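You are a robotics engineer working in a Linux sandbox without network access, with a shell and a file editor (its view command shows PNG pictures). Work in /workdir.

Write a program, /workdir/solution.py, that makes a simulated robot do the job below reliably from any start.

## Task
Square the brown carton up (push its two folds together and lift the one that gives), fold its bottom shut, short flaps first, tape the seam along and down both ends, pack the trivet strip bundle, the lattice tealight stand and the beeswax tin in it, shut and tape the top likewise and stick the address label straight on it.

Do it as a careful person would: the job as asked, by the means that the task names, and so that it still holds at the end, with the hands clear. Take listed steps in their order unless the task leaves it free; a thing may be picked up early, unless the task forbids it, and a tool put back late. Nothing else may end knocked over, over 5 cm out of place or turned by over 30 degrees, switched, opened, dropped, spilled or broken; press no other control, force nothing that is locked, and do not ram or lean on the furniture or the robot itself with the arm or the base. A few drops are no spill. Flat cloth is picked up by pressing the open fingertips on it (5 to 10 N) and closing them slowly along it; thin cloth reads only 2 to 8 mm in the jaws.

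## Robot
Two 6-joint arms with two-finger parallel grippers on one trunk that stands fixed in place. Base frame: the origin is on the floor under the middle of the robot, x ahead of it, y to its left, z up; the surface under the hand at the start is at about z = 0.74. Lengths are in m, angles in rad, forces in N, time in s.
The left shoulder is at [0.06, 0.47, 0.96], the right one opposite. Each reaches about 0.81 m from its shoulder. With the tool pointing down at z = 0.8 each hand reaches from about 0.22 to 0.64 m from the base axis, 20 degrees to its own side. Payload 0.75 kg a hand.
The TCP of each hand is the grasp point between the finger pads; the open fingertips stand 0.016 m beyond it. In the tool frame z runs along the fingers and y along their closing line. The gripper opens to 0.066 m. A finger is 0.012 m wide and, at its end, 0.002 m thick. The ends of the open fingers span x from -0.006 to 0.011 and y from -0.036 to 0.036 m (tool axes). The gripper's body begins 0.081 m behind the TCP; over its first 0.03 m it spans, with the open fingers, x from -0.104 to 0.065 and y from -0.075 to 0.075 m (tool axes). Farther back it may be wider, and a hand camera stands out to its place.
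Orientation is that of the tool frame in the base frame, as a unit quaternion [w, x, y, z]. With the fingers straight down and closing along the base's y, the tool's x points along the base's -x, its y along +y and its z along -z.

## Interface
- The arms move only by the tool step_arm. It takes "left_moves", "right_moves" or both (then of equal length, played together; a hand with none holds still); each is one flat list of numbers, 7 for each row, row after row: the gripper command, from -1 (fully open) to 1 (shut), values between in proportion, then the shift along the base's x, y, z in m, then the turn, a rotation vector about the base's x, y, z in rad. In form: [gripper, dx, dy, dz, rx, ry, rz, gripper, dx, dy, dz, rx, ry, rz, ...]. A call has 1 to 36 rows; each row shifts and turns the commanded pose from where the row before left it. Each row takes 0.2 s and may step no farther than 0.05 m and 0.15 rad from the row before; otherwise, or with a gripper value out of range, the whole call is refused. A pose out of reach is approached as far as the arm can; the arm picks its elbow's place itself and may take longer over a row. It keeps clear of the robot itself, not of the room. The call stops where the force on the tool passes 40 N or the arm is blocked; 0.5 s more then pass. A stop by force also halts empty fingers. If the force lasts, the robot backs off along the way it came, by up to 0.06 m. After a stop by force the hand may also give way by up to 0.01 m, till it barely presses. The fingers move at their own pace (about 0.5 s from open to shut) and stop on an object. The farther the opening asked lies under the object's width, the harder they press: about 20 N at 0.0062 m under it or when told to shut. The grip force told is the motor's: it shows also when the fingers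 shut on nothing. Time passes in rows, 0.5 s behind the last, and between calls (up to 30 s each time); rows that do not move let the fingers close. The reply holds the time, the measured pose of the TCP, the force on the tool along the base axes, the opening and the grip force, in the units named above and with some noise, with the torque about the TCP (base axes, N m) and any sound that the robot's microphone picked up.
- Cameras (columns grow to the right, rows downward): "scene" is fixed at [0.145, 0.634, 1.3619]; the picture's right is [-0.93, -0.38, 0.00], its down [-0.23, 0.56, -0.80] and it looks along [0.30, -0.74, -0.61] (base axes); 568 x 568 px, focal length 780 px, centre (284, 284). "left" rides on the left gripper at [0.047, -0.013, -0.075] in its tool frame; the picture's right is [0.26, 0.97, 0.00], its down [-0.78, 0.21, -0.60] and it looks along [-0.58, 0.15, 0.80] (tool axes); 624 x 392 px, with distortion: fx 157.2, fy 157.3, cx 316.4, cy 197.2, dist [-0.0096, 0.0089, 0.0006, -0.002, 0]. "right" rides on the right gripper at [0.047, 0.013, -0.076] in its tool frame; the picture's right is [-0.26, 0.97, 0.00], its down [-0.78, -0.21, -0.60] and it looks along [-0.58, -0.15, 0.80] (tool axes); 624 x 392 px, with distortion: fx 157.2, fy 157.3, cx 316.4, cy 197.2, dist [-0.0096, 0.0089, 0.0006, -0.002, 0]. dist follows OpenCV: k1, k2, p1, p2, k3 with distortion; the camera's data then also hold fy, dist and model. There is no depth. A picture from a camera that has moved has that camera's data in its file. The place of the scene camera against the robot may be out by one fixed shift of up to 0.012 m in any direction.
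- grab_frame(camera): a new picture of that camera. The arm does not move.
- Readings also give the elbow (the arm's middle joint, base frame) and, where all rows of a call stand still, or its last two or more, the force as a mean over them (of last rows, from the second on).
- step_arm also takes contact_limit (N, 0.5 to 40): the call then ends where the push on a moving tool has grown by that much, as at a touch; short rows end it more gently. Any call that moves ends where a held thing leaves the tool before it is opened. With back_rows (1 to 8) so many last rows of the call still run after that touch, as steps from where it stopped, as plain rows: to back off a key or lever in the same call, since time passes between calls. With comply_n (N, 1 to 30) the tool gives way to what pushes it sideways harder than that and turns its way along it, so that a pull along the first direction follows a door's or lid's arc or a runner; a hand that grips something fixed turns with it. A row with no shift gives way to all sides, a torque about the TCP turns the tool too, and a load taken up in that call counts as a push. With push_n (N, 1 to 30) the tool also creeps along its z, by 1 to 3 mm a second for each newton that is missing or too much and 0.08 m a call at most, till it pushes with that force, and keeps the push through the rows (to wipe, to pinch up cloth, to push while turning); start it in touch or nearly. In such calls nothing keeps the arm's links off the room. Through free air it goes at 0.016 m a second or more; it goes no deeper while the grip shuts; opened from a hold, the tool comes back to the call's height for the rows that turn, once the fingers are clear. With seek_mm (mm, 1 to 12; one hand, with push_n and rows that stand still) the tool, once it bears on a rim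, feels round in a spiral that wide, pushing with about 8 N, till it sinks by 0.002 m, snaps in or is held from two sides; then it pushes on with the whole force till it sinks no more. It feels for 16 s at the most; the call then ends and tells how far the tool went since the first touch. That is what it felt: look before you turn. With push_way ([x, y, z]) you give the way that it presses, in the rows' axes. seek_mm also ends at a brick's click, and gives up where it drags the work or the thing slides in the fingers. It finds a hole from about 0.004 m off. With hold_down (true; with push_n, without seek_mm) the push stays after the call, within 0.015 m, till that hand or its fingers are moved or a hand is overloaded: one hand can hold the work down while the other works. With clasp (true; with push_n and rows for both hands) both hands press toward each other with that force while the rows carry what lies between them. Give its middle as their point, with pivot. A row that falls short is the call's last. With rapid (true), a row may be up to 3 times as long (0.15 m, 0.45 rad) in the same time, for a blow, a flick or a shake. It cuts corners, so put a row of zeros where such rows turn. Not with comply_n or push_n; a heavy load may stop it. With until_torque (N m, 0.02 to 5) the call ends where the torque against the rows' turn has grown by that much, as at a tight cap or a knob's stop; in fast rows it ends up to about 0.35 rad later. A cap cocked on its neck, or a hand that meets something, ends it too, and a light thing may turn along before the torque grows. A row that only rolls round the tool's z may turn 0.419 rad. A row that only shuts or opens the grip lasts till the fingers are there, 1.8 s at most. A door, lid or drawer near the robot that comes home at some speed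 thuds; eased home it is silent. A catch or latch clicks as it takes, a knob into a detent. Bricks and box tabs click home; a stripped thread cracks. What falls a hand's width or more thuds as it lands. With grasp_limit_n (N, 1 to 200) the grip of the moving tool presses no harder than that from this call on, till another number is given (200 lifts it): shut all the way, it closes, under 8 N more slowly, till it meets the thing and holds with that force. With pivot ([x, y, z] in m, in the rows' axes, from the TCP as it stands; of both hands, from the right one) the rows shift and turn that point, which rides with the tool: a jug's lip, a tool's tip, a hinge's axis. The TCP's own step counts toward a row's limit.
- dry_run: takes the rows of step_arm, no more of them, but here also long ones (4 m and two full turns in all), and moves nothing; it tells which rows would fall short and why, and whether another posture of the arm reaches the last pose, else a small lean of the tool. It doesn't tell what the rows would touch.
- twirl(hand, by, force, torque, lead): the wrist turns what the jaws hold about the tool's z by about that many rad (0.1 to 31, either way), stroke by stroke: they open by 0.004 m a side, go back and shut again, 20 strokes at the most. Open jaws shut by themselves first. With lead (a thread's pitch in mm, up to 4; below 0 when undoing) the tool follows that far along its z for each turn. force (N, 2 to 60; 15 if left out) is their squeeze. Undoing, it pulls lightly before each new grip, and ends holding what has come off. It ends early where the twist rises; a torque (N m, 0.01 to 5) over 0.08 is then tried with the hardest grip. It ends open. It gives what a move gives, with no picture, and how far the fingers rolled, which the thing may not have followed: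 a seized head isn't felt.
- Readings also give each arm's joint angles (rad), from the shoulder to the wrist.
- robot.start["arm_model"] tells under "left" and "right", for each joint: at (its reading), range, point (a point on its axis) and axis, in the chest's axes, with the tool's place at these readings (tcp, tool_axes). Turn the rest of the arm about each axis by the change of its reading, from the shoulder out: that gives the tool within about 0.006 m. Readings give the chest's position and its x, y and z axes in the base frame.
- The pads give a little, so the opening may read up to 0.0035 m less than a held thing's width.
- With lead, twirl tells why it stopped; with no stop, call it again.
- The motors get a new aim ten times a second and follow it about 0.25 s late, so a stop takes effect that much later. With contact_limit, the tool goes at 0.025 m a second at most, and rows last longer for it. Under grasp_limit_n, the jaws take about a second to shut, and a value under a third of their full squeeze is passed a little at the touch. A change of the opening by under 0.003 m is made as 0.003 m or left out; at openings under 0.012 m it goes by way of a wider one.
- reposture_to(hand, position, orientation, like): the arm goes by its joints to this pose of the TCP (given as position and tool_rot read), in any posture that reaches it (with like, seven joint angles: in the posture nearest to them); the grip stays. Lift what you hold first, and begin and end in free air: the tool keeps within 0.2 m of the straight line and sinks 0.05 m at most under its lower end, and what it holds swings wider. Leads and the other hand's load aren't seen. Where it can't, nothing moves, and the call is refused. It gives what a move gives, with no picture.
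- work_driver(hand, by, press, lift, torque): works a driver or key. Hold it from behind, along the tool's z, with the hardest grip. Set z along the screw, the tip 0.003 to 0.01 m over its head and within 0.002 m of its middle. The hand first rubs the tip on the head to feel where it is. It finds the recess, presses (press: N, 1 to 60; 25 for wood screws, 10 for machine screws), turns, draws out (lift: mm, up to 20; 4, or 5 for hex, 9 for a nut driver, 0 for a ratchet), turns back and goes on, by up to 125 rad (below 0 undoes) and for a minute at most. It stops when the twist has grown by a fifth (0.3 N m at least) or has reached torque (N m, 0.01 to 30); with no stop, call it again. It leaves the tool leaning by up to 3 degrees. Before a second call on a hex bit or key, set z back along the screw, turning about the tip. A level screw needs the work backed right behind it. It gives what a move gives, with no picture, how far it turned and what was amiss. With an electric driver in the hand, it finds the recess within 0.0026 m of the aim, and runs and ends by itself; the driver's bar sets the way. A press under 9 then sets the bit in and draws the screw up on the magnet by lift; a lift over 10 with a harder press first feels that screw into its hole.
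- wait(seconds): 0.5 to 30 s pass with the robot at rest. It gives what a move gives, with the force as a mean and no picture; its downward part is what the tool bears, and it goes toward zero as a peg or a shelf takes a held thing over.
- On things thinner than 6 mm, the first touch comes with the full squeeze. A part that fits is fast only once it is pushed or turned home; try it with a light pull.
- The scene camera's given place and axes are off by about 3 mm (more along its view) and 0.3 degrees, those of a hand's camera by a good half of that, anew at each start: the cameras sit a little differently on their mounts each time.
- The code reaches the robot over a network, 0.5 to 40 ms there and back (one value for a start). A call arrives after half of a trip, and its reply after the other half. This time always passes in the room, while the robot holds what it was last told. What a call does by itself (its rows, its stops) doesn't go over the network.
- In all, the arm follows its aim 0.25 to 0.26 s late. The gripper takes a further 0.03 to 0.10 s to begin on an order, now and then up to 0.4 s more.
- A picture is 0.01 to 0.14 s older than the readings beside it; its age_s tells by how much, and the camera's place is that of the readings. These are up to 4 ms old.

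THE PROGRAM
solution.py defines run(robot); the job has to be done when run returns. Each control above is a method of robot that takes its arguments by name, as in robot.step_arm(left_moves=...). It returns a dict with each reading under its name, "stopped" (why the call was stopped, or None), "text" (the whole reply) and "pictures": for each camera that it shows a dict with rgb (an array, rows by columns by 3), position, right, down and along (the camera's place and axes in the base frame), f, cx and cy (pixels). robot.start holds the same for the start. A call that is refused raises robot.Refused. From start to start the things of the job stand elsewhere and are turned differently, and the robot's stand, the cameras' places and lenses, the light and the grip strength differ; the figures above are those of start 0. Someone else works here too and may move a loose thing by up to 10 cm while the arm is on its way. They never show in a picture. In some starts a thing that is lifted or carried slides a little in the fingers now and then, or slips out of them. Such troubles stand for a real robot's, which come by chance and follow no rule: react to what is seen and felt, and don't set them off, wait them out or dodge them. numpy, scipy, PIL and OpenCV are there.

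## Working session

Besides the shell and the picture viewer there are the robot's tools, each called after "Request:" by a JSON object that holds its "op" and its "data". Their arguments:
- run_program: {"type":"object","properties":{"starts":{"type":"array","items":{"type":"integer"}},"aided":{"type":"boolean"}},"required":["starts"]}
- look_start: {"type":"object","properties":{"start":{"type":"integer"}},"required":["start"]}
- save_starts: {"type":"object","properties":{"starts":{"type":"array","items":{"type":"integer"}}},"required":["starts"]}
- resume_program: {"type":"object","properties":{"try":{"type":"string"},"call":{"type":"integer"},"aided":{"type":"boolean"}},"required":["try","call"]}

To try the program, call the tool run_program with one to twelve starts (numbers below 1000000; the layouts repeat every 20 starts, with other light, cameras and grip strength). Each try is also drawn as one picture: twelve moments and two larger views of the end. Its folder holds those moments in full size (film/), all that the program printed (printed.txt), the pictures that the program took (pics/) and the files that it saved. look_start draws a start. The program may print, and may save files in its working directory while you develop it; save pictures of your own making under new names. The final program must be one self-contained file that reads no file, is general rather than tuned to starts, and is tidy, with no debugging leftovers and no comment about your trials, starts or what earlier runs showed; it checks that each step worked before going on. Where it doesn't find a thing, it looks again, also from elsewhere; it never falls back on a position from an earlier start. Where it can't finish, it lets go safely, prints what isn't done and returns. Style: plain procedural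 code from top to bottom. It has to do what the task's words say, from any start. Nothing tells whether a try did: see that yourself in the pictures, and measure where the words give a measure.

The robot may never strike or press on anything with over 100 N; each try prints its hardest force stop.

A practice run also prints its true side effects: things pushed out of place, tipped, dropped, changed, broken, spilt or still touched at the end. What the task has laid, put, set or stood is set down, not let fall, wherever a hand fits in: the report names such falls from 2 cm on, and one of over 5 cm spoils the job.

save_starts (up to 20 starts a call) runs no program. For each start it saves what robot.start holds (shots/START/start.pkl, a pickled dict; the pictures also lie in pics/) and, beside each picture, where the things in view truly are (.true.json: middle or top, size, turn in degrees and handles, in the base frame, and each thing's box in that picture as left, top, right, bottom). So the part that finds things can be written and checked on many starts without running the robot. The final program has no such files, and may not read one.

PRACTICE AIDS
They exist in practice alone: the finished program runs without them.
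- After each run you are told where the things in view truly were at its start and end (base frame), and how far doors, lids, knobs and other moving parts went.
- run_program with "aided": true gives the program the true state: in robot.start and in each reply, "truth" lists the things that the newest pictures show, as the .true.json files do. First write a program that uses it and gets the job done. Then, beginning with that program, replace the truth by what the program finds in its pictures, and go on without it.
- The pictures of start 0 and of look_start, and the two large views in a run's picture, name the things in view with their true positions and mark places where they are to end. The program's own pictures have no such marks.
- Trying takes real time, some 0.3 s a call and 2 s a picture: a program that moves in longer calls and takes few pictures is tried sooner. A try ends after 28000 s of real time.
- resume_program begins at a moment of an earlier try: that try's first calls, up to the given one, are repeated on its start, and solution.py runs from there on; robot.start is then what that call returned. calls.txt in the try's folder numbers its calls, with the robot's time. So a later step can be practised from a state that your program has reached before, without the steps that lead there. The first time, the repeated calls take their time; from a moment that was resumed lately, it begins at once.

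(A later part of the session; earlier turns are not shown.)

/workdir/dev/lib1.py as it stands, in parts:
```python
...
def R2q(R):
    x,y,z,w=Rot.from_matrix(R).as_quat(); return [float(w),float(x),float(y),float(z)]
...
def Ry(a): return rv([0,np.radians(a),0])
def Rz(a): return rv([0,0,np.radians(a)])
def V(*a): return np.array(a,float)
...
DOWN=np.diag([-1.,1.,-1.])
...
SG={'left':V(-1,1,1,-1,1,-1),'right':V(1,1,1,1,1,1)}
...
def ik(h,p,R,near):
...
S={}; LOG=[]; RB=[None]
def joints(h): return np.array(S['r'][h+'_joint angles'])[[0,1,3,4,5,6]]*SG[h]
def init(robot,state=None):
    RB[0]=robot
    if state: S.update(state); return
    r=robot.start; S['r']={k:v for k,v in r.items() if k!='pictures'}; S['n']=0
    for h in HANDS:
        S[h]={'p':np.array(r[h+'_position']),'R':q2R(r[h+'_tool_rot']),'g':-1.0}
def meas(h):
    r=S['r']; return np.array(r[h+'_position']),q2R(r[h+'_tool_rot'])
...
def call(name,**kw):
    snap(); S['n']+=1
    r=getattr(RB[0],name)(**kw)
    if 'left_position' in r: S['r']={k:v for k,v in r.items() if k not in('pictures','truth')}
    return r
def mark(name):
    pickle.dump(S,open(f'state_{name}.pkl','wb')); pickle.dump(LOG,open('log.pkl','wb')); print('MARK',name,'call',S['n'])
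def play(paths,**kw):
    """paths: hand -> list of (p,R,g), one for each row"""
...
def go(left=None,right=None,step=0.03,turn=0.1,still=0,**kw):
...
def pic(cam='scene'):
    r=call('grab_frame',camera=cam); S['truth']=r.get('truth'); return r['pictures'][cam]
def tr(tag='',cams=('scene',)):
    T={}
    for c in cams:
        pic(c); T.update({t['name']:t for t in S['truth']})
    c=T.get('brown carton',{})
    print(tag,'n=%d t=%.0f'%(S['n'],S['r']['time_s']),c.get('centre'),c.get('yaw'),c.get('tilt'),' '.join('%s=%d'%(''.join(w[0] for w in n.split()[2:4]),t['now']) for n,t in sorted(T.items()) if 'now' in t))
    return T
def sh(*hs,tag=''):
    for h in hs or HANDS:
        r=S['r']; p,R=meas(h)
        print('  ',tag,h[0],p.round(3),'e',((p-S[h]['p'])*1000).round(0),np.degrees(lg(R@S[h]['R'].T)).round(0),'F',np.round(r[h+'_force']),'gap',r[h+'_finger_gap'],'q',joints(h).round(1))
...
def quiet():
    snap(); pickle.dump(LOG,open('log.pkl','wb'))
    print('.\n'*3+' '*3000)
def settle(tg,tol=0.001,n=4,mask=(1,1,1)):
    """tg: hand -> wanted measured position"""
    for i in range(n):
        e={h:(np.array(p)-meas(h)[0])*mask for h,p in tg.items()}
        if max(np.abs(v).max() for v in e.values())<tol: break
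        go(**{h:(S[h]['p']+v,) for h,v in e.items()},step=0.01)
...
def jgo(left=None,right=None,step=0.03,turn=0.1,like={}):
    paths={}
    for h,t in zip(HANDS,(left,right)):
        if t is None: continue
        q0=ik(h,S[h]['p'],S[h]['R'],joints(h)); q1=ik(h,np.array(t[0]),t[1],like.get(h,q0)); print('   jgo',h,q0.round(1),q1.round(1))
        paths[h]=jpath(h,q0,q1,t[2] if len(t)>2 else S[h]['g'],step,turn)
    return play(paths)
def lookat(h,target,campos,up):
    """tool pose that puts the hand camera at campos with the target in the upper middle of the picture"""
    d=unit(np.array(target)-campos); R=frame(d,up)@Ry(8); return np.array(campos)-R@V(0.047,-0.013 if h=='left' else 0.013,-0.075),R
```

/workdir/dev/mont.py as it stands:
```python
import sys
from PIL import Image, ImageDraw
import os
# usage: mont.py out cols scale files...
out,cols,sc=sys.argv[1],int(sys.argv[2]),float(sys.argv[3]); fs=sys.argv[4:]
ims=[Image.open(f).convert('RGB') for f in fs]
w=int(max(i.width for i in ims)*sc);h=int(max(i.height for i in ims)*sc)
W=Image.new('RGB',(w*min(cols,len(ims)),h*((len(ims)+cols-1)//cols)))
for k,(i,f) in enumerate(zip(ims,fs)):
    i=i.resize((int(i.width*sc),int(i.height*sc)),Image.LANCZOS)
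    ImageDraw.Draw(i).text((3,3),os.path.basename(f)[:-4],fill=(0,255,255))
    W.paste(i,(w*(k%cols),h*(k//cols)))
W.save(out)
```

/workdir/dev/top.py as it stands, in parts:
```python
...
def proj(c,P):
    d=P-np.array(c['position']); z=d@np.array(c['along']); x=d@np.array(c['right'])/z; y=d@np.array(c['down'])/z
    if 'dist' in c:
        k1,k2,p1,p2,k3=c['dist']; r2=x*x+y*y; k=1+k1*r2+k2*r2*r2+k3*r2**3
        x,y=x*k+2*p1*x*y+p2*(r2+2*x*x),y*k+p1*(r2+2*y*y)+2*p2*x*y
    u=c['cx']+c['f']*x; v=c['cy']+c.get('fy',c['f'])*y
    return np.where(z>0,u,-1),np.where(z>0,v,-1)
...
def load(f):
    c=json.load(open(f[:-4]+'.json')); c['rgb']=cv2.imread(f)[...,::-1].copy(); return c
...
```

Request:
{"op": "run_program", "data": {"starts": [0], "aided": true}}

```text
start 0: the program ran to its end; ended at 1 s after 32 calls; force stops 0; side effects: none; picture: runs/012_start0/film.png
truly, at the start (base frame, m): brown carton middle [0.432, -0.167, 0.742], turned -102.0 degrees; trivet strip bundle middle [0.407, 0.17, 0.749], turned 53.0 degrees; brown carton inside top [0.389, -0.158, 0.813], turned -102.0 degrees; lattice tealight stand middle [0.354, 0.036, 0.76], turned -85.0 degrees; beeswax tin middle [0.269, 0.103, 0.75], turned -73.0 degrees; address label middle [0.556, 0.117, 0.815], turned -61.0 degrees; brown carton left wall middle [0.439, -0.132, 0.748], turned to 2.0 degrees (shut 90.0, open 0.0); brown carton front bottom flap middle [0.348, -0.149, 0.742], turned to 0.0 degrees (shut 90.0, open 0.0); brown carton left bottom flap middle [0.359, -0.116, 0.748], turned to 0.0 degrees (shut 90.0, open 0.0); brown carton back wall middle [0.404, -0.304, 0.751], turned to 178.0 degrees (shut 90.0, open 0.0); brown carton back bottom flap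 middle [0.319, -0.286, 0.751], turned to 0.0 degrees (shut 90.0, open 0.0); brown carton left top flap middle [0.52, -0.149, 0.748], turned to 0.0 degrees (shut 90.0, open 0.0); brown carton front top flap middle [0.517, -0.184, 0.742], turned to 0.0 degrees (shut 90.0, open 0.0); brown carton back top flap middle [0.488, -0.321, 0.751], turned to 0.0 degrees (shut 90.0, open 0.0); leaflet middle [0.658, -0.192, 0.873], turned -97.0 degrees; red tape gun middle [0.449, -0.543, 0.769], turned 7.0 degrees
truly, at the end (base frame, m): brown carton middle [0.432, -0.167, 0.742], turned -102.0 degrees; trivet strip bundle middle [0.407, 0.17, 0.749], turned 53.0 degrees; brown carton inside top [0.389, -0.158, 0.813], turned -102.0 degrees; lattice tealight stand middle [0.354, 0.036, 0.76], turned -85.0 degrees; beeswax tin middle [0.269, 0.103, 0.75], turned -73.0 degrees; address label middle [0.556, 0.117, 0.815], turned -61.0 degrees; brown carton left wall middle [0.439, -0.132, 0.748], turned to 2.0 degrees (shut 90.0, open 0.0); brown carton front bottom flap middle [0.348, -0.149, 0.742], turned to 0.0 degrees (shut 90.0, open 0.0); brown carton left bottom flap middle [0.359, -0.116, 0.748], turned to 0.0 degrees (shut 90.0, open 0.0); brown carton back wall middle [0.404, -0.304, 0.751], turned to 178.0 degrees (shut 90.0, open 0.0); brown carton back bottom flap middle [0.319, -0.286, 0.751], turned to 0.0 degrees (shut 90.0, open 0.0); brown carton left top flap middle [0.52, -0.149, 0.748], turned to 0.0 degrees (shut 90.0, open 0.0); brown carton front top flap middle [0.517, -0.184, 0.742], turned to 0.0 degrees (shut 90.0, open 0.0); brown carton back top flap middle [0.488, -0.321, 0.751], turned to 0.0 degrees (shut 90.0, open 0.0); leaflet middle [0.658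, -0.192, 0.873], turned -97.0 degrees; red tape gun middle [0.449, -0.543, 0.769], turned 7.0 degrees
truly, parts that move: brown carton left wall turns from 90 (shut) to 0 (open) degrees: 2 at the start, 2 to 2 on the way, 2 at the end; brown carton front bottom flap turns from 90 (shut) to 0 (open) degrees: 0 at the start, 0 to 0 on the way, 0 at the end; brown carton left bottom flap turns from 90 (shut) to 0 (open) degrees: 0 at the start, 0 to 0 on the way, 0 at the end; brown carton back wall turns from 90 (shut) to 0 (open) degrees: 178 at the start, 178 to 178 on the way, 178 at the end; brown carton back bottom flap turns from 90 (shut) to 0 (open) degrees: 0 at the start, 0 to 0 on the way, 0 at the end; brown carton left top flap turns from 90 (shut) to 0 (open) degrees: 0 at the start, 0 to 0 on the way, 0 at the end; brown carton front top flap turns from 90 (shut) to 0 (open) degrees: 0 at the start, 0 to 0 on the way, 0 at the end; brown carton back top flap turns from 90 (shut) to 0 (open) degrees: 0 at the start, 0 to 0 on the way, 0 at the end
```

```bash
cd /workdir; dev/p 900
```

```text
/workdir/runs/012_start0
{'stopped': None, 'text': "right hand would fall short: row 1, 2 (row 1: the arm can't take that pose from this posture; short by 0.097 m and 0.314 rad; no clear posture reaches the last pose from here; it does with the tool turned by [-0.035, 0.262, 0.0] rad about the base axes)", 'right hand would fall short': "row 1, 2 (row 1: the arm can't take that pose from this posture; short by 0.097 m and 0.314 rad; no clear posture reaches the last pose from here; it does with the tool turned by [-0.035, 0.262, 0.0] rad about the base axes)", 'truth': [{'name': 'brown carton', 'centre': [0.432, -0.167, 0.742], 'size': [0.21, 0.101, 0.004], 'yaw':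 -102.0, 'tilt': 0, 'foot_top_z': [0.74, 0.743]}, {'name': 'trivet strip bundle', 'centre': [0.407, 0.17, 0.749], 'size': [0.14, 0.042, 0.019], 'yaw': 53.0, 'tilt': 0, 'foot_top_z': [0.74, 0.759]}, {'name': 'brown carton inside', 'top': [0.389, -0.158, 
0.34 -0.54
     0.097 m and 0.314 rad; no clear posture reaches the last pose from here; it does with the tool turned by [-0.035, 0.262, 0.0] rad about the base axes)
     d fall short: row 2 (row 2: joint 6 at its end (1 is at the shoulder); short by 0.052 m and 0.0 rad; another posture of the arm reaches the last pose)
     d fall short: row 2 (row 2: joint 6 at its end (1 is at the shoulder); short by 0.015 m and 0.0 rad; another posture of the arm reaches the last pose)
     every row is in reach
0.37 -0.54
     rt: row 1, 2 (row 1: the arm can't take that pose from this posture; short by 0.097 m and 0.332 rad; another posture of the arm reaches the last pose)
     d fall short: row 2 (row 2: joint 6 at its end (1 is at the shoulder); short by 0.041 m and 0.0 rad; another posture of the arm reaches the last pose)
     every row is in reach
     every row is in reach
0.4 -0.54
     rt: row 1, 2 (row 1: the arm can't take that pose from this posture; short by 0.105 m and 0.349 rad; another posture of the arm reaches the last pose)
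     d fall short: row 2 (row 2: joint 6 at its end (1 is at the shoulder); short by 0.025 m and 0.0 rad; another posture of the arm reaches the last pose)
     every row is in reach
     every row is in reach
0.34 -0.62
     d fall short: row 2 (row 2: joint 6 at its end (1 is at the shoulder); short by 0.051 m and 0.0 rad; another posture of the arm reaches the last pose)
     d fall short: row 2 (row 2: joint 6 at its end (1 is at the shoulder); short by 0.011 m and 0.0 rad; another posture of the arm reaches the last pose)
     every row is in reach
     every row is in reach
0.37 -0.62
     d fall short: row 2 (row 2: joint 6 at its end (1 is at the shoulder); short by 0.038 m and 0.0 rad; another posture of the arm reaches the last pose)
     every row is in reach
     every row is in reach
     every row is in reach
0.34 -0.7
     every row is in reach
     every row is in reach
     every row is in reach
     every row is in reach
0.37 -0.7
     every row is in reach
     every row is in reach
     every row is in reach
     every row is in reach
0.43 -0.7
     every row is in reach
     every row is in reach
     every row is in reach
     every row is in reach
```

```bash
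cd /workdir; cat > solution.py <<'E'
import sys; sys.path.insert(0,'/workdir/dev')
from lib1 import *
def run(robot):
    init(robot); Z=V(0,0,1)
    Y=Rz(7); H=V(0.358,-0.571,0.769)
    N=H+Y@V(0.21,0,0)
    go(left=(V(0.25,0.25,1.05),DOWN),right=(V(0.45,-0.5,1.0),DOWN))
    for d in (V(0.0,0,0.13),V(-0.06,0,0.17),V(-0.03,-0.09,0.11),V(-0.03,0.1,0.11)):
        pp,RR=lookat('right',N if d[0]>-0.05 else N+V(-0.06,0,0),N+d,V(-1,0,0)); print(pp,RR[:,2]); go(right=(pp,RR,-1),still=2); pic('right')
    Rr=Ry(-55)@DOWN; R=Y@Rr; G=H+V(0,0,-0.004)
    go(right=(V(0.42,-0.56,0.93),DOWN))
    jgo(right=(G+V(0.02,0,0.06),R,-0.5)); sh('right'); settle({'right':G+V(0,0,0.05)},n=2); pic('right')
    go(right=(S['right']['p']-0.05*Z,),step=0.015); settle({'right':G},n=2); sh('right'); pic('right')
    go(right=(None,None,1),still=3); sh('right'); print(S['r']['right_grip_force']); T=tr('grip',('right',)); print(T.get('red tape gun'))
    mark('grip')
    P=H+Y@V(0.24,0,-0.029); p0=S['right']['p'].copy()
    for a0,a1 in ((0,30),(30,60),(60,90)):
        path=[]
        for a in np.arange(a0+5,a1+1,5):
            M=Y@Ry(a)@Y.T; path.append((P+M@(p0-P)+V(-0.2*a/90,0,0.004),M@R,1))
        play({'right':path}); sh('right'); T=tr('up',('right','scene')); print(T.get('red tape gun'))
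    go(right=(S['right']['p']+0.05*Z,)); sh('right'); T=tr('up',('right','scene')); print(T.get('red tape gun'))
    mark('up')
    quiet()
E
```

```text
(no output)
```

Request:
{"op": "run_program", "data": {"starts": [0], "aided": true}}

```text
start 0: the program ran to its end; ended at 30 s after 32 calls; force stops 0; side effects: none; picture: runs/013_start0/film.png
truly, at the start (base frame, m): brown carton middle [0.432, -0.167, 0.742], turned -102.0 degrees; trivet strip bundle middle [0.407, 0.17, 0.749], turned 53.0 degrees; brown carton inside top [0.389, -0.158, 0.813], turned -102.0 degrees; lattice tealight stand middle [0.354, 0.036, 0.76], turned -85.0 degrees; beeswax tin middle [0.269, 0.103, 0.75], turned -73.0 degrees; address label middle [0.556, 0.117, 0.815], turned -61.0 degrees; brown carton left wall middle [0.439, -0.132, 0.748], turned to 2.0 degrees (shut 90.0, open 0.0); brown carton front bottom flap middle [0.348, -0.149, 0.742], turned to 0.0 degrees (shut 90.0, open 0.0); brown carton left bottom flap middle [0.359, -0.116, 0.748], turned to 0.0 degrees (shut 90.0, open 0.0); brown carton back wall middle [0.404, -0.304, 0.751], turned to 178.0 degrees (shut 90.0, open 0.0); brown carton back bottom flap middle [0.319, -0.286, 0.751], turned to 0.0 degrees (shut 90.0, open 0.0); brown carton left top flap middle [0.52, -0.149, 0.748], turned to 0.0 degrees (shut 90.0, open 0.0); brown carton front top flap middle [0.517, -0.184, 0.742], turned to 0.0 degrees (shut 90.0, open 0.0); brown carton back top flap middle [0.488, -0.321, 0.751], turned to 0.0 degrees (shut 90.0, open 0.0); leaflet middle [0.658, -0.192, 0.873], turned -97.0 degrees; red tape gun middle [0.449, -0.543, 0.769], turned 7.0 degrees
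truly, at the end (base frame, m): brown carton middle [0.432, -0.167, 0.742], turned -102.0 degrees; trivet strip bundle middle [0.407, 0.17, 0.749], turned 53.0 degrees; brown carton inside top [0.389, -0.158, 0.813], turned -102.0 degrees; lattice tealight stand middle [0.354, 0.036, 0.76], turned -85.0 degrees; beeswax tin middle [0.269, 0.103, 0.75], turned -73.0 degrees; address label middle [0.556, 0.117, 0.815], turned -61.0 degrees; red tape gun middle [0.449, -0.543, 0.769], turned 7.0 degrees; label feeder middle [0.579, 0.129, 0.777], turned -61.0 degrees
truly, parts that move: brown carton left wall turns from 90 (shut) to 0 (open) degrees: 2 at the start, 2 to 2 on the way, 2 at the end; brown carton front bottom flap turns from 90 (shut) to 0 (open) degrees: 0 at the start, 0 to 0 on the way, 0 at the end; brown carton left bottom flap turns from 90 (shut) to 0 (open) degrees: 0 at the start, 0 to 0 on the way, 0 at the end; brown carton back wall turns from 90 (shut) to 0 (open) degrees: 178 at the start, 178 to 178 on the way, 178 at the end; brown carton back bottom flap turns from 90 (shut) to 0 (open) degrees: 0 at the start, 0 to 0 on the way, 0 at the end; brown carton left top flap turns from 90 (shut) to 0 (open) degrees: 0 at the start, 0 to 0 on the way, 0 at the end; brown carton front top flap turns from 90 (shut) to 0 (open) degrees: 0 at the start, 0 to 0 on the way, 0 at the end; brown carton back top flap turns from 90 (shut) to 0 (open) degrees: 0 at the start, 0 to 0 on the way, 0 at the end
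```

```bash
cd /workdir; dev/p 260; d=$(ls -d runs/* | tail -1); python3 dev/mont.py /tmp/a.png 2 1.4 $(ls $d/pics/*right.png | sed -n 2,5p)
```

```text
/workdir/runs/013_start0
[ 0.6025 -0.5584  0.8182] [-0.1392  0.     -0.9903]
[ 0.5425 -0.5584  0.8582] [-0.1392  0.     -0.9903]
[ 0.5885 -0.6001  0.8153] [ 0.0683  0.6318 -0.7721]
[ 0.5878 -0.5035  0.8344] [ 0.0595 -0.6715 -0.7386]
   jgo right [-0.2  0.1  1.9  0.   1.2 -0.2] [-0.7  0.3  2.7 -0.9 -0.8  0.2]
   SHORT 11 right hand o an: row 10 (row 10: the arm can't take that pose from this posture; short by 0.003 m and 0.035 rad)
    r [ 0.418 -0.656  0.837] e [ 40. -86.  12.] [-16.  25. -13.] F [2. 0. 3.] gap 0.0499 q [-0.5  0.2  2.3  0.   0.1 -0.5]
   SHORT 12 right hand o an: row 3 (row 3: the arm can't take that pose from this posture; short by 0.005 m and 0.0 rad)
   SHORT 13 right hand o an: row 1 (row 1: the arm can't take that pose from this posture; short by 0.005 m and 0.0 rad)
   SHORT 15 right hand o an: row 1 (row 1: the arm can't take that pose from this posture; short by 0.01 m and 0.0 rad)
   SHORT 16 right hand o an: row 1 (row 1: the arm can't take that pose from this posture; short by 0.009 m and 0.0 rad)
   SHORT 17 right hand o an: row 1 (row 1: the arm can't take that pose from this posture; short by 0.009 m and 0.0 rad)
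    r [ 0.398 -0.637  0.826] e [ 204. -354.  208.] [-15.  25. -13.] F [ 4. -2. -2.] gap 0.0499 q [-0.5  0.2  2.4 -0.5  0.   0. ]
    r [ 0.397 -0.636  0.826] e [ 203. -354.  208.] [-16.  25. -12.] F [ 2. -2. -0.] gap 0.0 q [-0.5  0.2  2.4 -0.6  0.   0.1]
15.6
grip n=20 t=24 [0.432, -0.167, 0.742] -102.0 0 bb=0 bt=0 bw=178 rt=0
{'name': 'red tape gun', 'centre': [0.449, -0.543, 0.769], 'size': [0.307, 0.125, 0.058], 'yaw': 7.0, 'tilt': 0, 'foot_top_z': [0.74, 0.798], 'handles': [[0.358, -0.571, 0.769]]}
MARK grip call 20
    r [ 0.318 -0.636  1.025] e [ 203. -352.  203.] [-19.  25.  -4.] F [-2.  0. -3.] gap 0.0 q [-0.4 -0.2  2.  -0.3  1.3 -0.4]
up n=23 t=26 [0.432, -0.167, 0.742] -102.0 0 bb=0 bt=0 bw=178 rb=0 rt=0 rw=2
{'name': 'red tape gun', 'centre': [0.449, -0.543, 0.769], 'size': [0.307, 0.125, 0.058], 'yaw': 7.0, 'tilt': 0, 'foot_top_z': [0.74, 0.798], 'handles': [[0.358, -0.571, 0.769]]}
   SHORT 24 right hand o an: row 6 (row 6: joint 5 at its end (1 is at the shoulder); short by 0.025 m and 0.07 rad)
    r [ 0.337 -0.629  1.186] e [ 199. -356.  185.] [-19.  21.   4.] F [-8.  1. -6.] gap 0.0 q [-0.2  0.1  1.1 -0.6  2.2 -0.7]
up n=26 t=28 [0.432, -0.167, 0.742] -102.0 0 
{'name': 'red tape gun', 'centre': [0.449, -0.543, 0.769], 'size': [0.307, 0.125, 0.058], 'yaw': 7.0, 'tilt': 0, 'foot_top_z': [0.74, 0.798], 'handles': [[0.358, -0.571, 0.769]]}
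   SHORT 27 right hand o an: row 1 (row 1: joint 5 at its end (1 is at the shoulder); short by 0.027 m and 0.087 rad)
    r [ 0.337 -0.629  1.186] e [  99. -377.   75.] [-14.  -9.   8.] F [-8.  1. -6.] gap 0.0 q [-0.2  0.1  1.1 -0.6  2.2 -0.7]
up n=29 t=29 [0.432, -0.167, 0.742] -102.0 0 
{'name': 'red tape gun', 'centre': [0.449, -0.543, 0.769], 'size': [0.307, 0.125, 0.058], 'yaw': 7.0, 'tilt': 0, 'foot_top_z': [0.74, 0.798], 'handles': [[0.358, -0.571, 0.769]]}
   SHORT 30 right hand o an: row 1 (row 1: joint 5 at its end (1 is at the shoulder); short by 0.024 m and 0.0 rad)
    r [ 0.337 -0.63   1.187] e [  99. -377.   25.] [-14.  -9.   8.] F [-8.  2. -7.] gap 0.0 q [-0.2  0.1  1.1 -0.6  2.2 -0.7]
up n=32 t=30 [0.432, -0.167, 0.742] -102.0 0 
{'name': 'red tape gun', 'centre': [0.449, -0.543, 0.769], 'size': [0.307, 0.125, 0.058], 'yaw': 7.0, 'tilt': 0, 'foot_top_z': [0.74, 0.798], 'handles': [[0.358, -0.571, 0.769]]}
MARK up call 32
```

View /tmp/a.png

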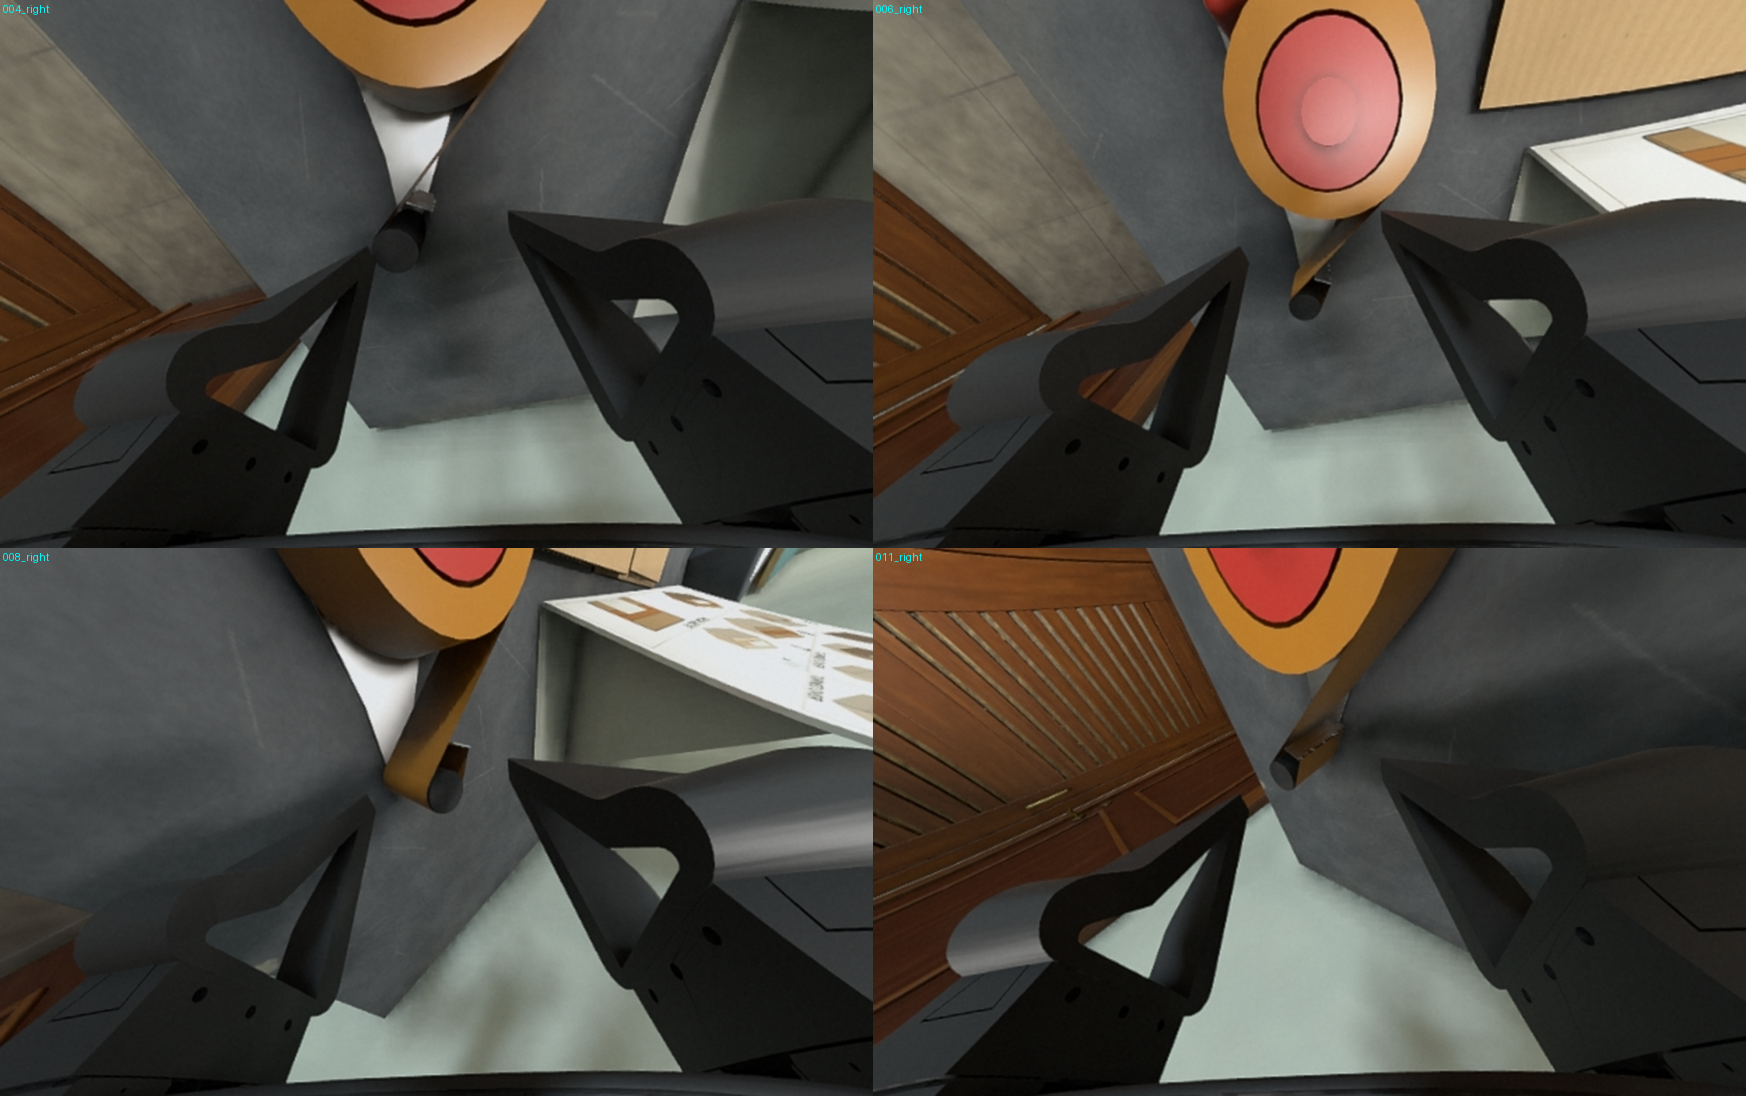

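```bash
cd /workdir
python3 - <<'E'
import sys; sys.path.insert(0,'dev')
from top import *
a=np.radians(7); X=np.array([np.cos(a),np.sin(a),0]); Y=np.array([-np.sin(a),np.cos(a),0]); H=np.array([0.358,-0.571,0])
ims=[]
for f in ('004','006','008','011'):
    c=load(f'runs/013_start0/pics/{f}_right.png')
    xs=np.arange(0.03,0.28,0.0003); ys=np.arange(0.1,-0.06,-0.0003)
    P=H+xs[None,:,None]*X+ys[:,None,None]*Y+np.array([0,0,0.795])
    u,v=proj(c,P); im=cv2.remap(c['rgb'],u.astype('f4'),v.astype('f4'),cv2.INTER_CUBIC)
    im=(255*(im/255.)**0.6).astype('u1')
    for x in np.arange(0.04,0.28,0.02):
        for y in np.arange(-0.04,0.1,0.02): cv2.circle(im,(int((x-.03)/.0003),int((0.1-y)/.0003)),2,(0,255,0) if abs(y)>1e-6 and abs(x-.2)>1e-6 else (255,255,0),-1)
    ims.append(im)
cv2.imwrite('/tmp/a.png',np.vstack([np.hstack(ims[:2]),np.hstack(ims[2:])])[...,::-1])
E
```

```text
(no output)
```

View /tmp/a.png

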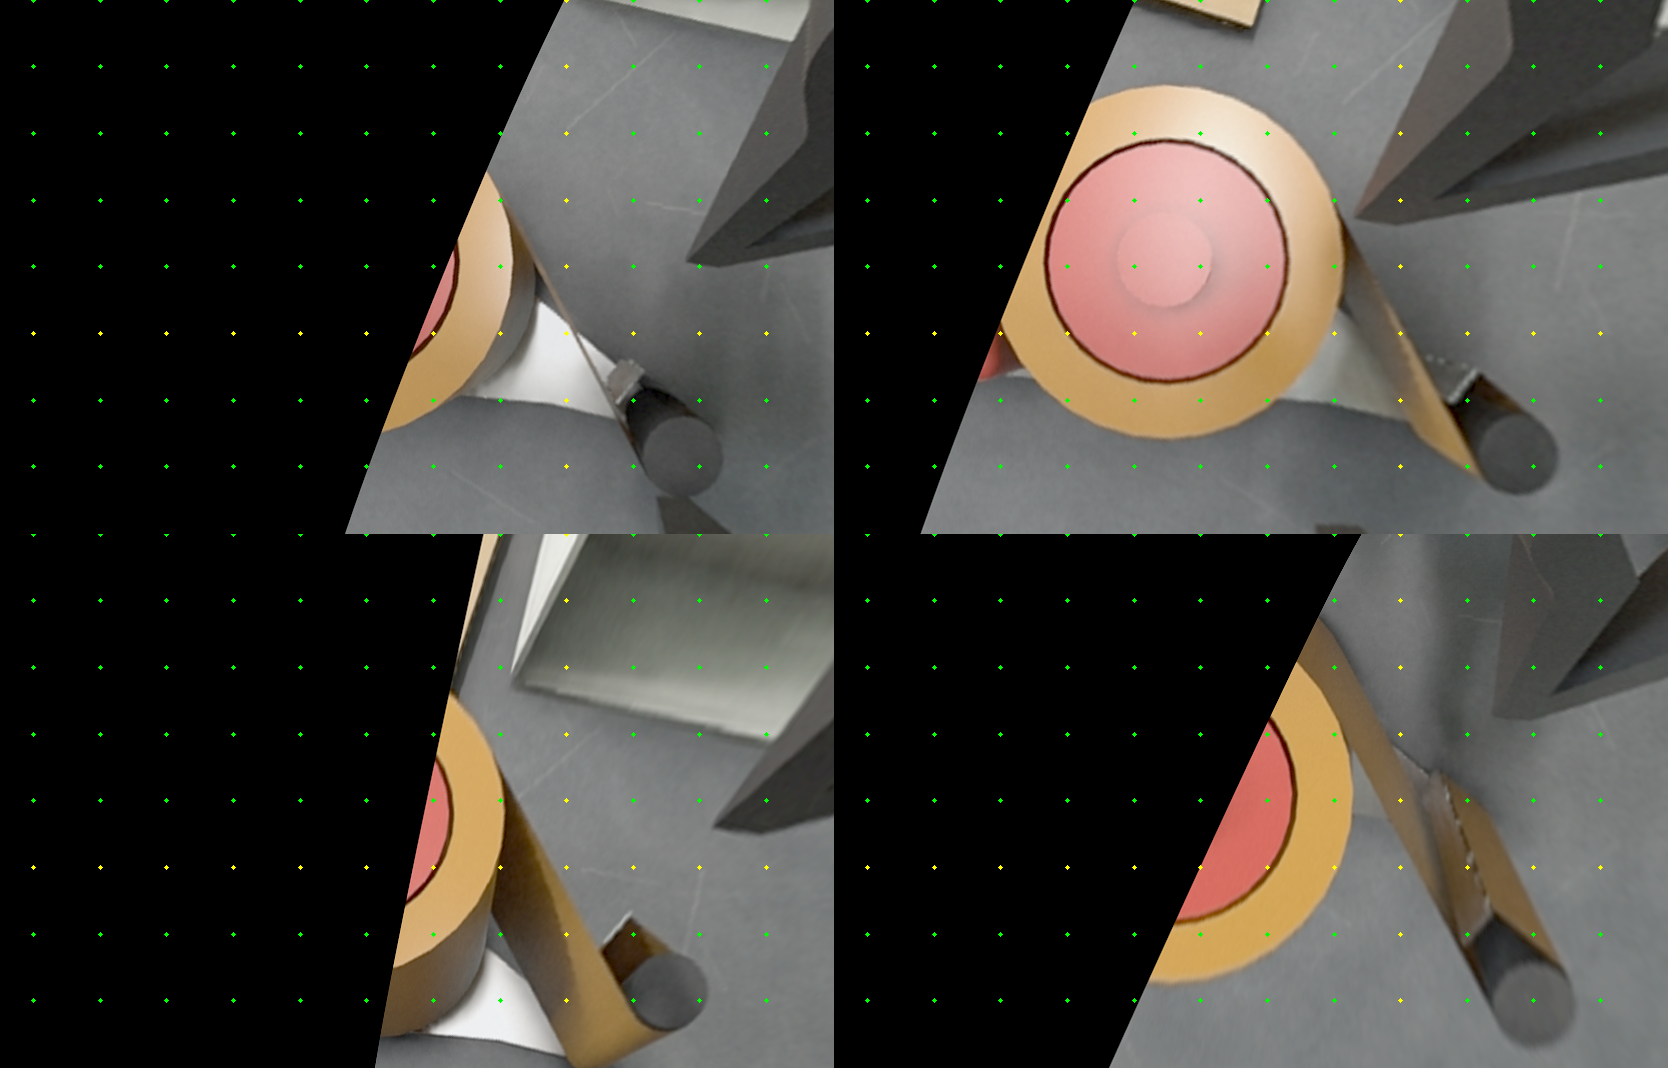

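```bash
cd /workdir
cat > solution.py <<'E'
import sys; sys.path.insert(0,'/workdir/dev')
from lib1 import *
def rep(h,p,R,like=None):
    q=ik(h,np.array(p),R,joints(h) if like is None else np.array(like,float))*SG[h]
    r=call('reposture_to',hand=h,position=[float(x) for x in p],orientation=R2q(R),like=[float(x) for x in (*q[:2],0,*q[2:])])
    S[h].update(p=np.array(p,float),R=R); print('   rep',h,(q*SG[h]).round(1),joints(h).round(1),r['stopped'],r['time_s']); return r
def run(robot):
    init(robot); Z=V(0,0,1)
    Y=Rz(7); H=V(0.358,-0.571,0.769)
    go(left=(V(0.25,0.25,1.05),DOWN),right=(V(0.45,-0.2,0.95),Ry(-30)@DOWN))
    go(right=(V(0.55,-0.2,0.88),Ry(-75)@DOWN),still=2); pic('right')
    go(right=(V(0.42,-0.3,0.98),Ry(-10)@DOWN))
    Rr=Ry(-55)@DOWN; R=Y@Rr; G=H+V(0,0,-0.004)
    go(right=(V(0.42,-0.56,0.93),DOWN))
    r=rep('right',G+V(0.01,0,0.07),R,like=(-.6,.3,2.6,-0.8,-.8,.2)); print(r['text'][-400:]); sh('right')
    go(right=(G+V(0,0,0.05),R,-0.5)); sh('right'); settle({'right':G+V(0,0,0.05)},n=2); pic('right')
    go(right=(S['right']['p']-0.05*Z,),step=0.015); settle({'right':G},n=2); sh('right'); pic('right')
    go(right=(None,None,1),still=3); sh('right'); print(S['r']['right_grip_force']); T=tr('grip',('right','scene')); print(T.get('red tape gun'))
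    mark('grip')
    go(right=(S['right']['p']+0.1*Z,),step=0.01,still=3); sh('right'); T=tr('lift',('right','scene')); print(T.get('red tape gun'),S['r'].get('right_mean force'),S['r']['right_moment'])
    mark('up')
    quiet()
E
```

```text
(no output)
```

Request:
{"op": "run_program", "data": {"starts": [0], "aided": true}}

```text
start 0: the program ran to its end; ended at 23 s after 20 calls; force stops 0; side effects: order gun is still touched; picture: runs/014_start0/film.png
truly, at the start (base frame, m): brown carton middle [0.432, -0.167, 0.742], turned -102.0 degrees; trivet strip bundle middle [0.407, 0.17, 0.749], turned 53.0 degrees; brown carton inside top [0.389, -0.158, 0.813], turned -102.0 degrees; lattice tealight stand middle [0.354, 0.036, 0.76], turned -85.0 degrees; beeswax tin middle [0.269, 0.103, 0.75], turned -73.0 degrees; address label middle [0.556, 0.117, 0.815], turned -61.0 degrees; brown carton left wall middle [0.439, -0.132, 0.748], turned to 2.0 degrees (shut 90.0, open 0.0); brown carton front bottom flap middle [0.348, -0.149, 0.742], turned to 0.0 degrees (shut 90.0, open 0.0); brown carton left bottom flap middle [0.359, -0.116, 0.748], turned to 0.0 degrees (shut 90.0, open 0.0); brown carton back wall middle [0.404, -0.304, 0.751], turned to 178.0 degrees (shut 90.0, open 0.0); brown carton back bottom flap middle [0.319, -0.286, 0.751], turned to 0.0 degrees (shut 90.0, open 0.0); brown carton left top flap middle [0.52, -0.149, 0.748], turned to 0.0 degrees (shut 90.0, open 0.0); brown carton front top flap middle [0.517, -0.184, 0.742], turned to 0.0 degrees (shut 90.0, open 0.0); brown carton back top flap middle [0.488, -0.321, 0.751], turned to 0.0 degrees (shut 90.0, open 0.0); leaflet middle [0.658, -0.192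, 0.873], turned -97.0 degrees; red tape gun middle [0.449, -0.543, 0.769], turned 7.0 degrees
truly, at the end (base frame, m): brown carton middle [0.432, -0.167, 0.742], turned -102.0 degrees; trivet strip bundle middle [0.407, 0.17, 0.749], turned 53.0 degrees; brown carton inside top [0.389, -0.158, 0.813], turned -102.0 degrees; lattice tealight stand middle [0.354, 0.036, 0.76], turned -85.0 degrees; beeswax tin middle [0.269, 0.103, 0.75], turned -73.0 degrees; address label middle [0.556, 0.117, 0.815], turned -61.0 degrees; red tape gun middle [0.449, -0.551, 0.828], turned 6.0 degrees; brown carton right wall middle [0.397, -0.338, 0.744], turned to 2.0 degrees (shut 90.0, open 0.0); brown carton right top flap middle [0.477, -0.355, 0.744], turned to -0.0 degrees (shut 90.0, open 0.0); brown carton back wall middle [0.404, -0.304, 0.751], turned to 178.0 degrees (shut 90.0, open 0.0); brown carton back top flap middle [0.488, -0.321, 0.751], turned to 0.0 degrees (shut 90.0, open 0.0); brown carton back bottom flap middle [0.319, -0.286, 0.751], turned to 0.0 degrees (shut 90.0, open 0.0); brown carton front top flap middle [0.517, -0.184, 0.742], turned to 0.0 degrees (shut 90.0, open 0.0); brown carton front bottom flap middle [0.348, -0.149, 0.742], turned to 0.0 degrees (shut 90.0, open 0.0); label feeder middle [0.579, 0.129, 0.777], turned -61.0 degrees
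truly, parts that move: brown carton left wall turns from 90 (shut) to 0 (open) degrees: 2 at the start, 2 to 2 on the way, 2 at the end; brown carton front bottom flap turns from 90 (shut) to 0 (open) degrees: 0 at the start, 0 to 0 on the way, 0 at the end; brown carton left bottom flap turns from 90 (shut) to 0 (open) degrees: 0 at the start, 0 to 0 on the way, 0 at the end; brown carton back wall turns from 90 (shut) to 0 (open) degrees: 178 at the start, 178 to 178 on the way, 178 at the end; brown carton back bottom flap turns from 90 (shut) to 0 (open) degrees: 0 at the start, 0 to 0 on the way, 0 at the end; brown carton left top flap turns from 90 (shut) to 0 (open) degrees: 0 at the start, 0 to 0 on the way, 0 at the end; brown carton front top flap turns from 90 (shut) to 0 (open) degrees: 0 at the start, 0 to 0 on the way, 0 at the end; brown carton back top flap turns from 90 (shut) to 0 (open) degrees: 0 at the start, 0 to 0 on the way, 0 at the end
```

```bash
cd /workdir; dev/p 260; d=$(ls -d runs/* | tail -1); python3 dev/mont.py /tmp/a.png 2 1.3 $(ls $d/pics/*right.png | sed -n '2p;4p;6p') $(ls $d/film/* | tail -1); ls $d/film
```

```text
/workdir/runs/014_start0
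   rep right [-0.7  0.2  2.7 -1.  -0.8  0.2] [-0.7  0.2  2.7 -1.  -0.8  0.2] None 12.8
tion: [0.3684, -0.5697, 0.8328]
right_tool_rot: [0.455, -0.059, 0.888, 0.028]
right_force: [2.6, 0.0, 2.6]
right_moment: [-0.07, 0.14, -0.06]
right_finger_gap: 0.0661
right_grip_force: 0.0
right_joint angles: [-0.684, 0.208, 0.0, 2.697, -0.969, -0.798, 0.236]
right_elbow: [0.1529, -0.5459, 1.241]
chest position: [-0.0, 0.0001, 0.9601]
chest axes: [[1.0, 0.0, 0.0], [0.0, 1.0, 0.0], [0.0, 0.0, 1.0]]
    r [ 0.368 -0.57   0.833] e [ 0.  1. -2.] [-0.  1.  0.] F [3. 0. 3.] gap 0.0661 q [-0.7  0.2  2.7 -1.  -0.8  0.2]
    r [ 0.358 -0.57   0.814] e [ 0.  1. -1.] [-0.  1.  0.] F [ 2. -1.  4.] gap 0.0499 q [-0.7  0.3  2.7 -0.9 -0.9  0.1]
    r [ 0.358 -0.572  0.765] e [-3.  2. -2.] [0. 1. 0.] F [-2.  1.  1.] gap 0.0499 q [-0.7  0.6  2.7 -0.8 -1.  -0.1]
    r [ 0.359 -0.572  0.765] e [-3.  2. -3.] [0. 1. 0.] F [-2.  2.  2.] gap 0.022 q [-0.7  0.6  2.7 -0.8 -1.  -0.1]
19.7
grip n=17 t=20 [0.432, -0.167, 0.742] -102.0 0 bb=0 bt=0 bw=178 fb=0 ft=0 rt=0 rw=2
{'name': 'red tape gun', 'centre': [0.449, -0.546, 0.769], 'size': [0.307, 0.125, 0.058], 'yaw': 9.0, 'tilt': 0, 'foot_top_z': [0.74, 0.798], 'handles': [[0.359, -0.577, 0.769]]}
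MARK grip call 17
    r [ 0.358 -0.573  0.859] e [-3.  2. -8.] [0. 1. 0.] F [ 3. -2. -8.] gap 0.0217 q [-0.7  0.1  2.7 -1.2 -0.7  0.4]
lift n=20 t=23 [0.432, -0.167, 0.742] -102.0 0 bb=0 bt=0 bw=178 fb=0 ft=0 rt=0 rw=2
{'name': 'red tape gun', 'centre': [0.449, -0.551, 0.828], 'size': [0.307, 0.125, 0.058], 'yaw': 6.0, 'tilt': 25, 'foot_top_z': [0.737, 0.919], 'handles': [[0.367, -0.578, 0.867]]} [2.7, -2.4, -8.05] [-0.14, -0.02, 0.05]
MARK up call 20
00_0s.png
01_7s.png
02_7s.png
03_13s.png
04_13s.png
05_18s.png
06_18s.png
07_20s.png
08_20s.png
09_23s.png
10_23s.png
11_23s.png
```

View /tmp/a.png

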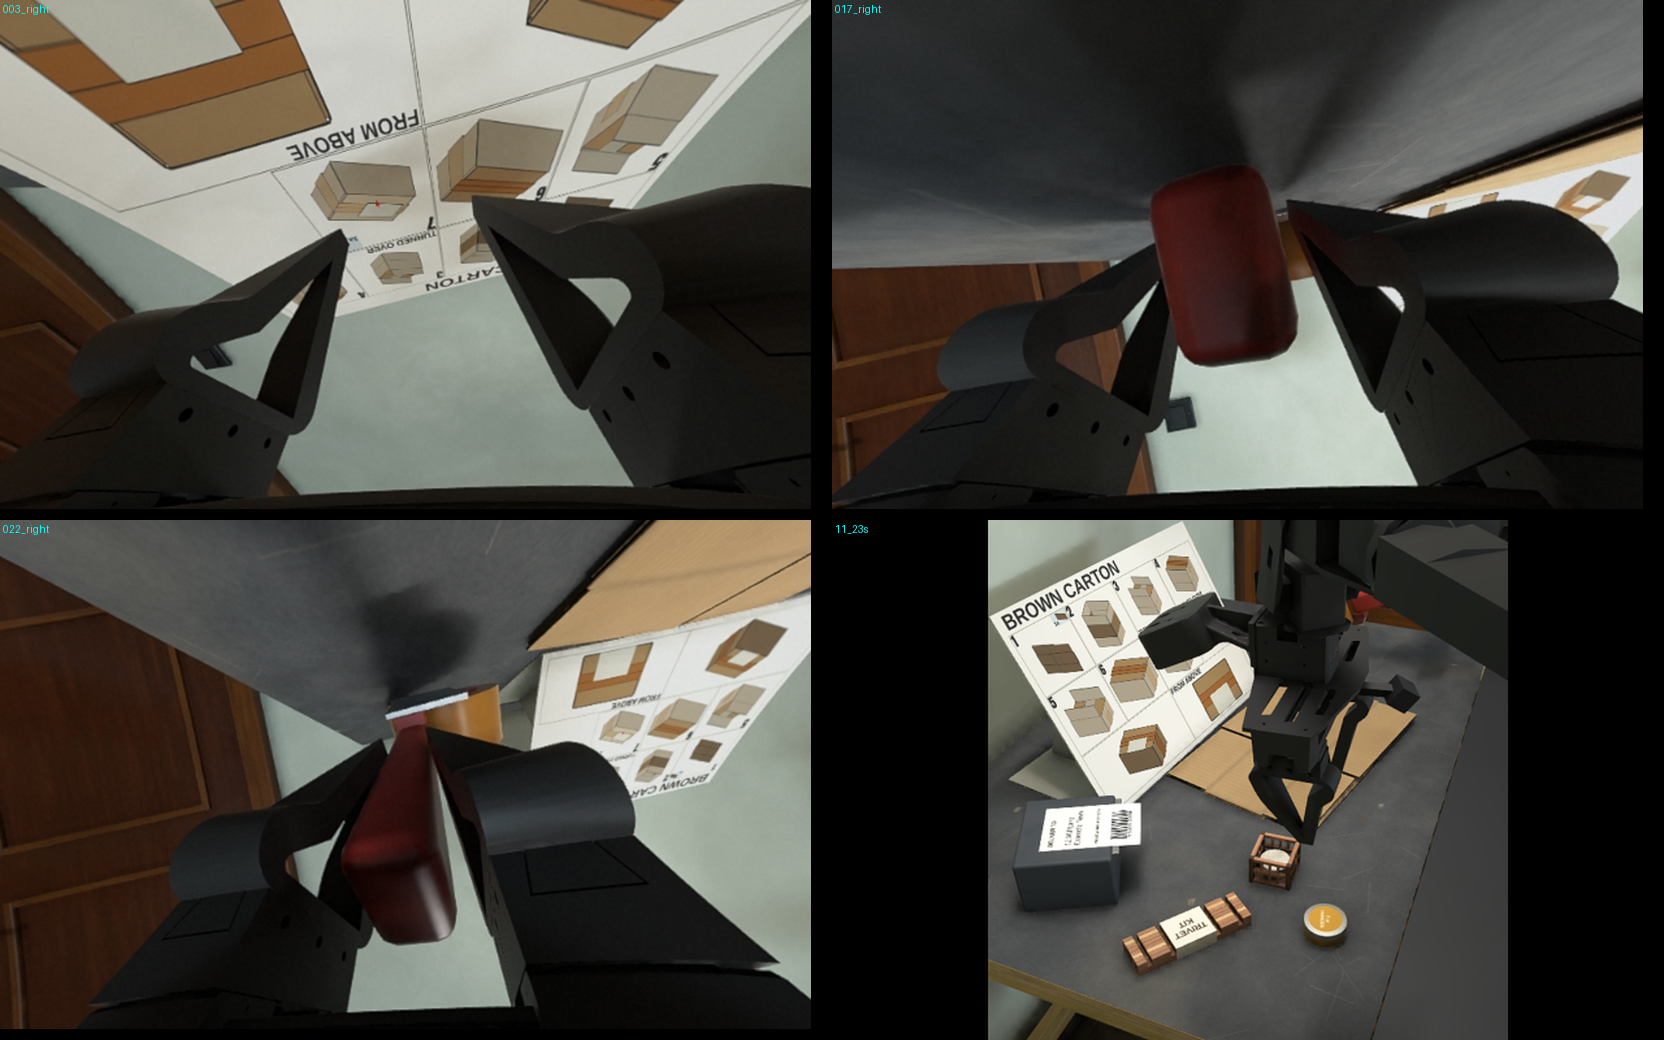

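```bash
cd /workdir; cat >> dev/lib1.py <<'E'
def rep(h,p,R,like=None):
    q=ik(h,np.array(p),R,joints(h) if like is None else np.array(like,float))*SG[h]
    r=call('reposture_to',hand=h,position=[float(x) for x in p],orientation=R2q(R),like=[float(x) for x in (*q[:2],0,*q[2:])])
    S[h].update(p=np.array(p,float),R=R); print('   rep',h,(q*SG[h]).round(1),joints(h).round(1),r['stopped'],r['time_s']); return r
def gun(T):
    g=T.get('red tape gun')
    if not g: return print('   no gun')
    p,R=meas('right'); print('   gun',g['centre'],g['yaw'],g['tilt'],'h',g['handles'][0],'in tool: h',(R.T@(np.array(g['handles'][0])-p)).round(3),'c',(R.T@(np.array(g['centre'])-p)).round(3))
E
cat > solution.py <<'E'
import sys; sys.path.insert(0,'/workdir/dev')
from lib1 import *
def run(robot):
    init(robot); Z=V(0,0,1)
    Y=Rz(7); H=V(0.358,-0.571,0.769)
    R=Y@Ry(-20)@DOWN; G=H+Y@V(-0.008,0,0)
    go(left=(V(0.25,0.25,1.05),DOWN),right=(G+0.1*Z,R,-0.5))
    go(right=(G+0.003*Z,),step=0.025); settle({'right':G},n=2); sh('right')
    go(right=(None,None,1),still=3); sh('right'); print(S['r']['right_grip_force'])
    go(right=(G+V(0.03,0,0.15),Y@Ry(-20)@DOWN),step=0.015); sh('right'); gun(tr('lift',('right','scene')))
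    go(right=(G+V(0.1,0,0.3),Y@Ry(-10)@DOWN),step=0.015,still=3); sh('right'); gun(tr('lift',('right','scene')))
    go(right=(G+V(0.05,0.1,0.3),Y@Ry(-30)@DOWN),step=0.015,still=3); sh('right'); gun(tr('lift',('right','scene')))
    go(right=(V(0.42,-0.2,1.06),Rz(-12)@DOWN),left=(V(0.3,0.1,0.95),Rz(-60)@Ry(-45)@DOWN),step=0.015,still=3); sh('right'); gun(tr('lift',('right','left','scene')))
    mark('up')
    quiet()
E
```

```text
(no output)
```

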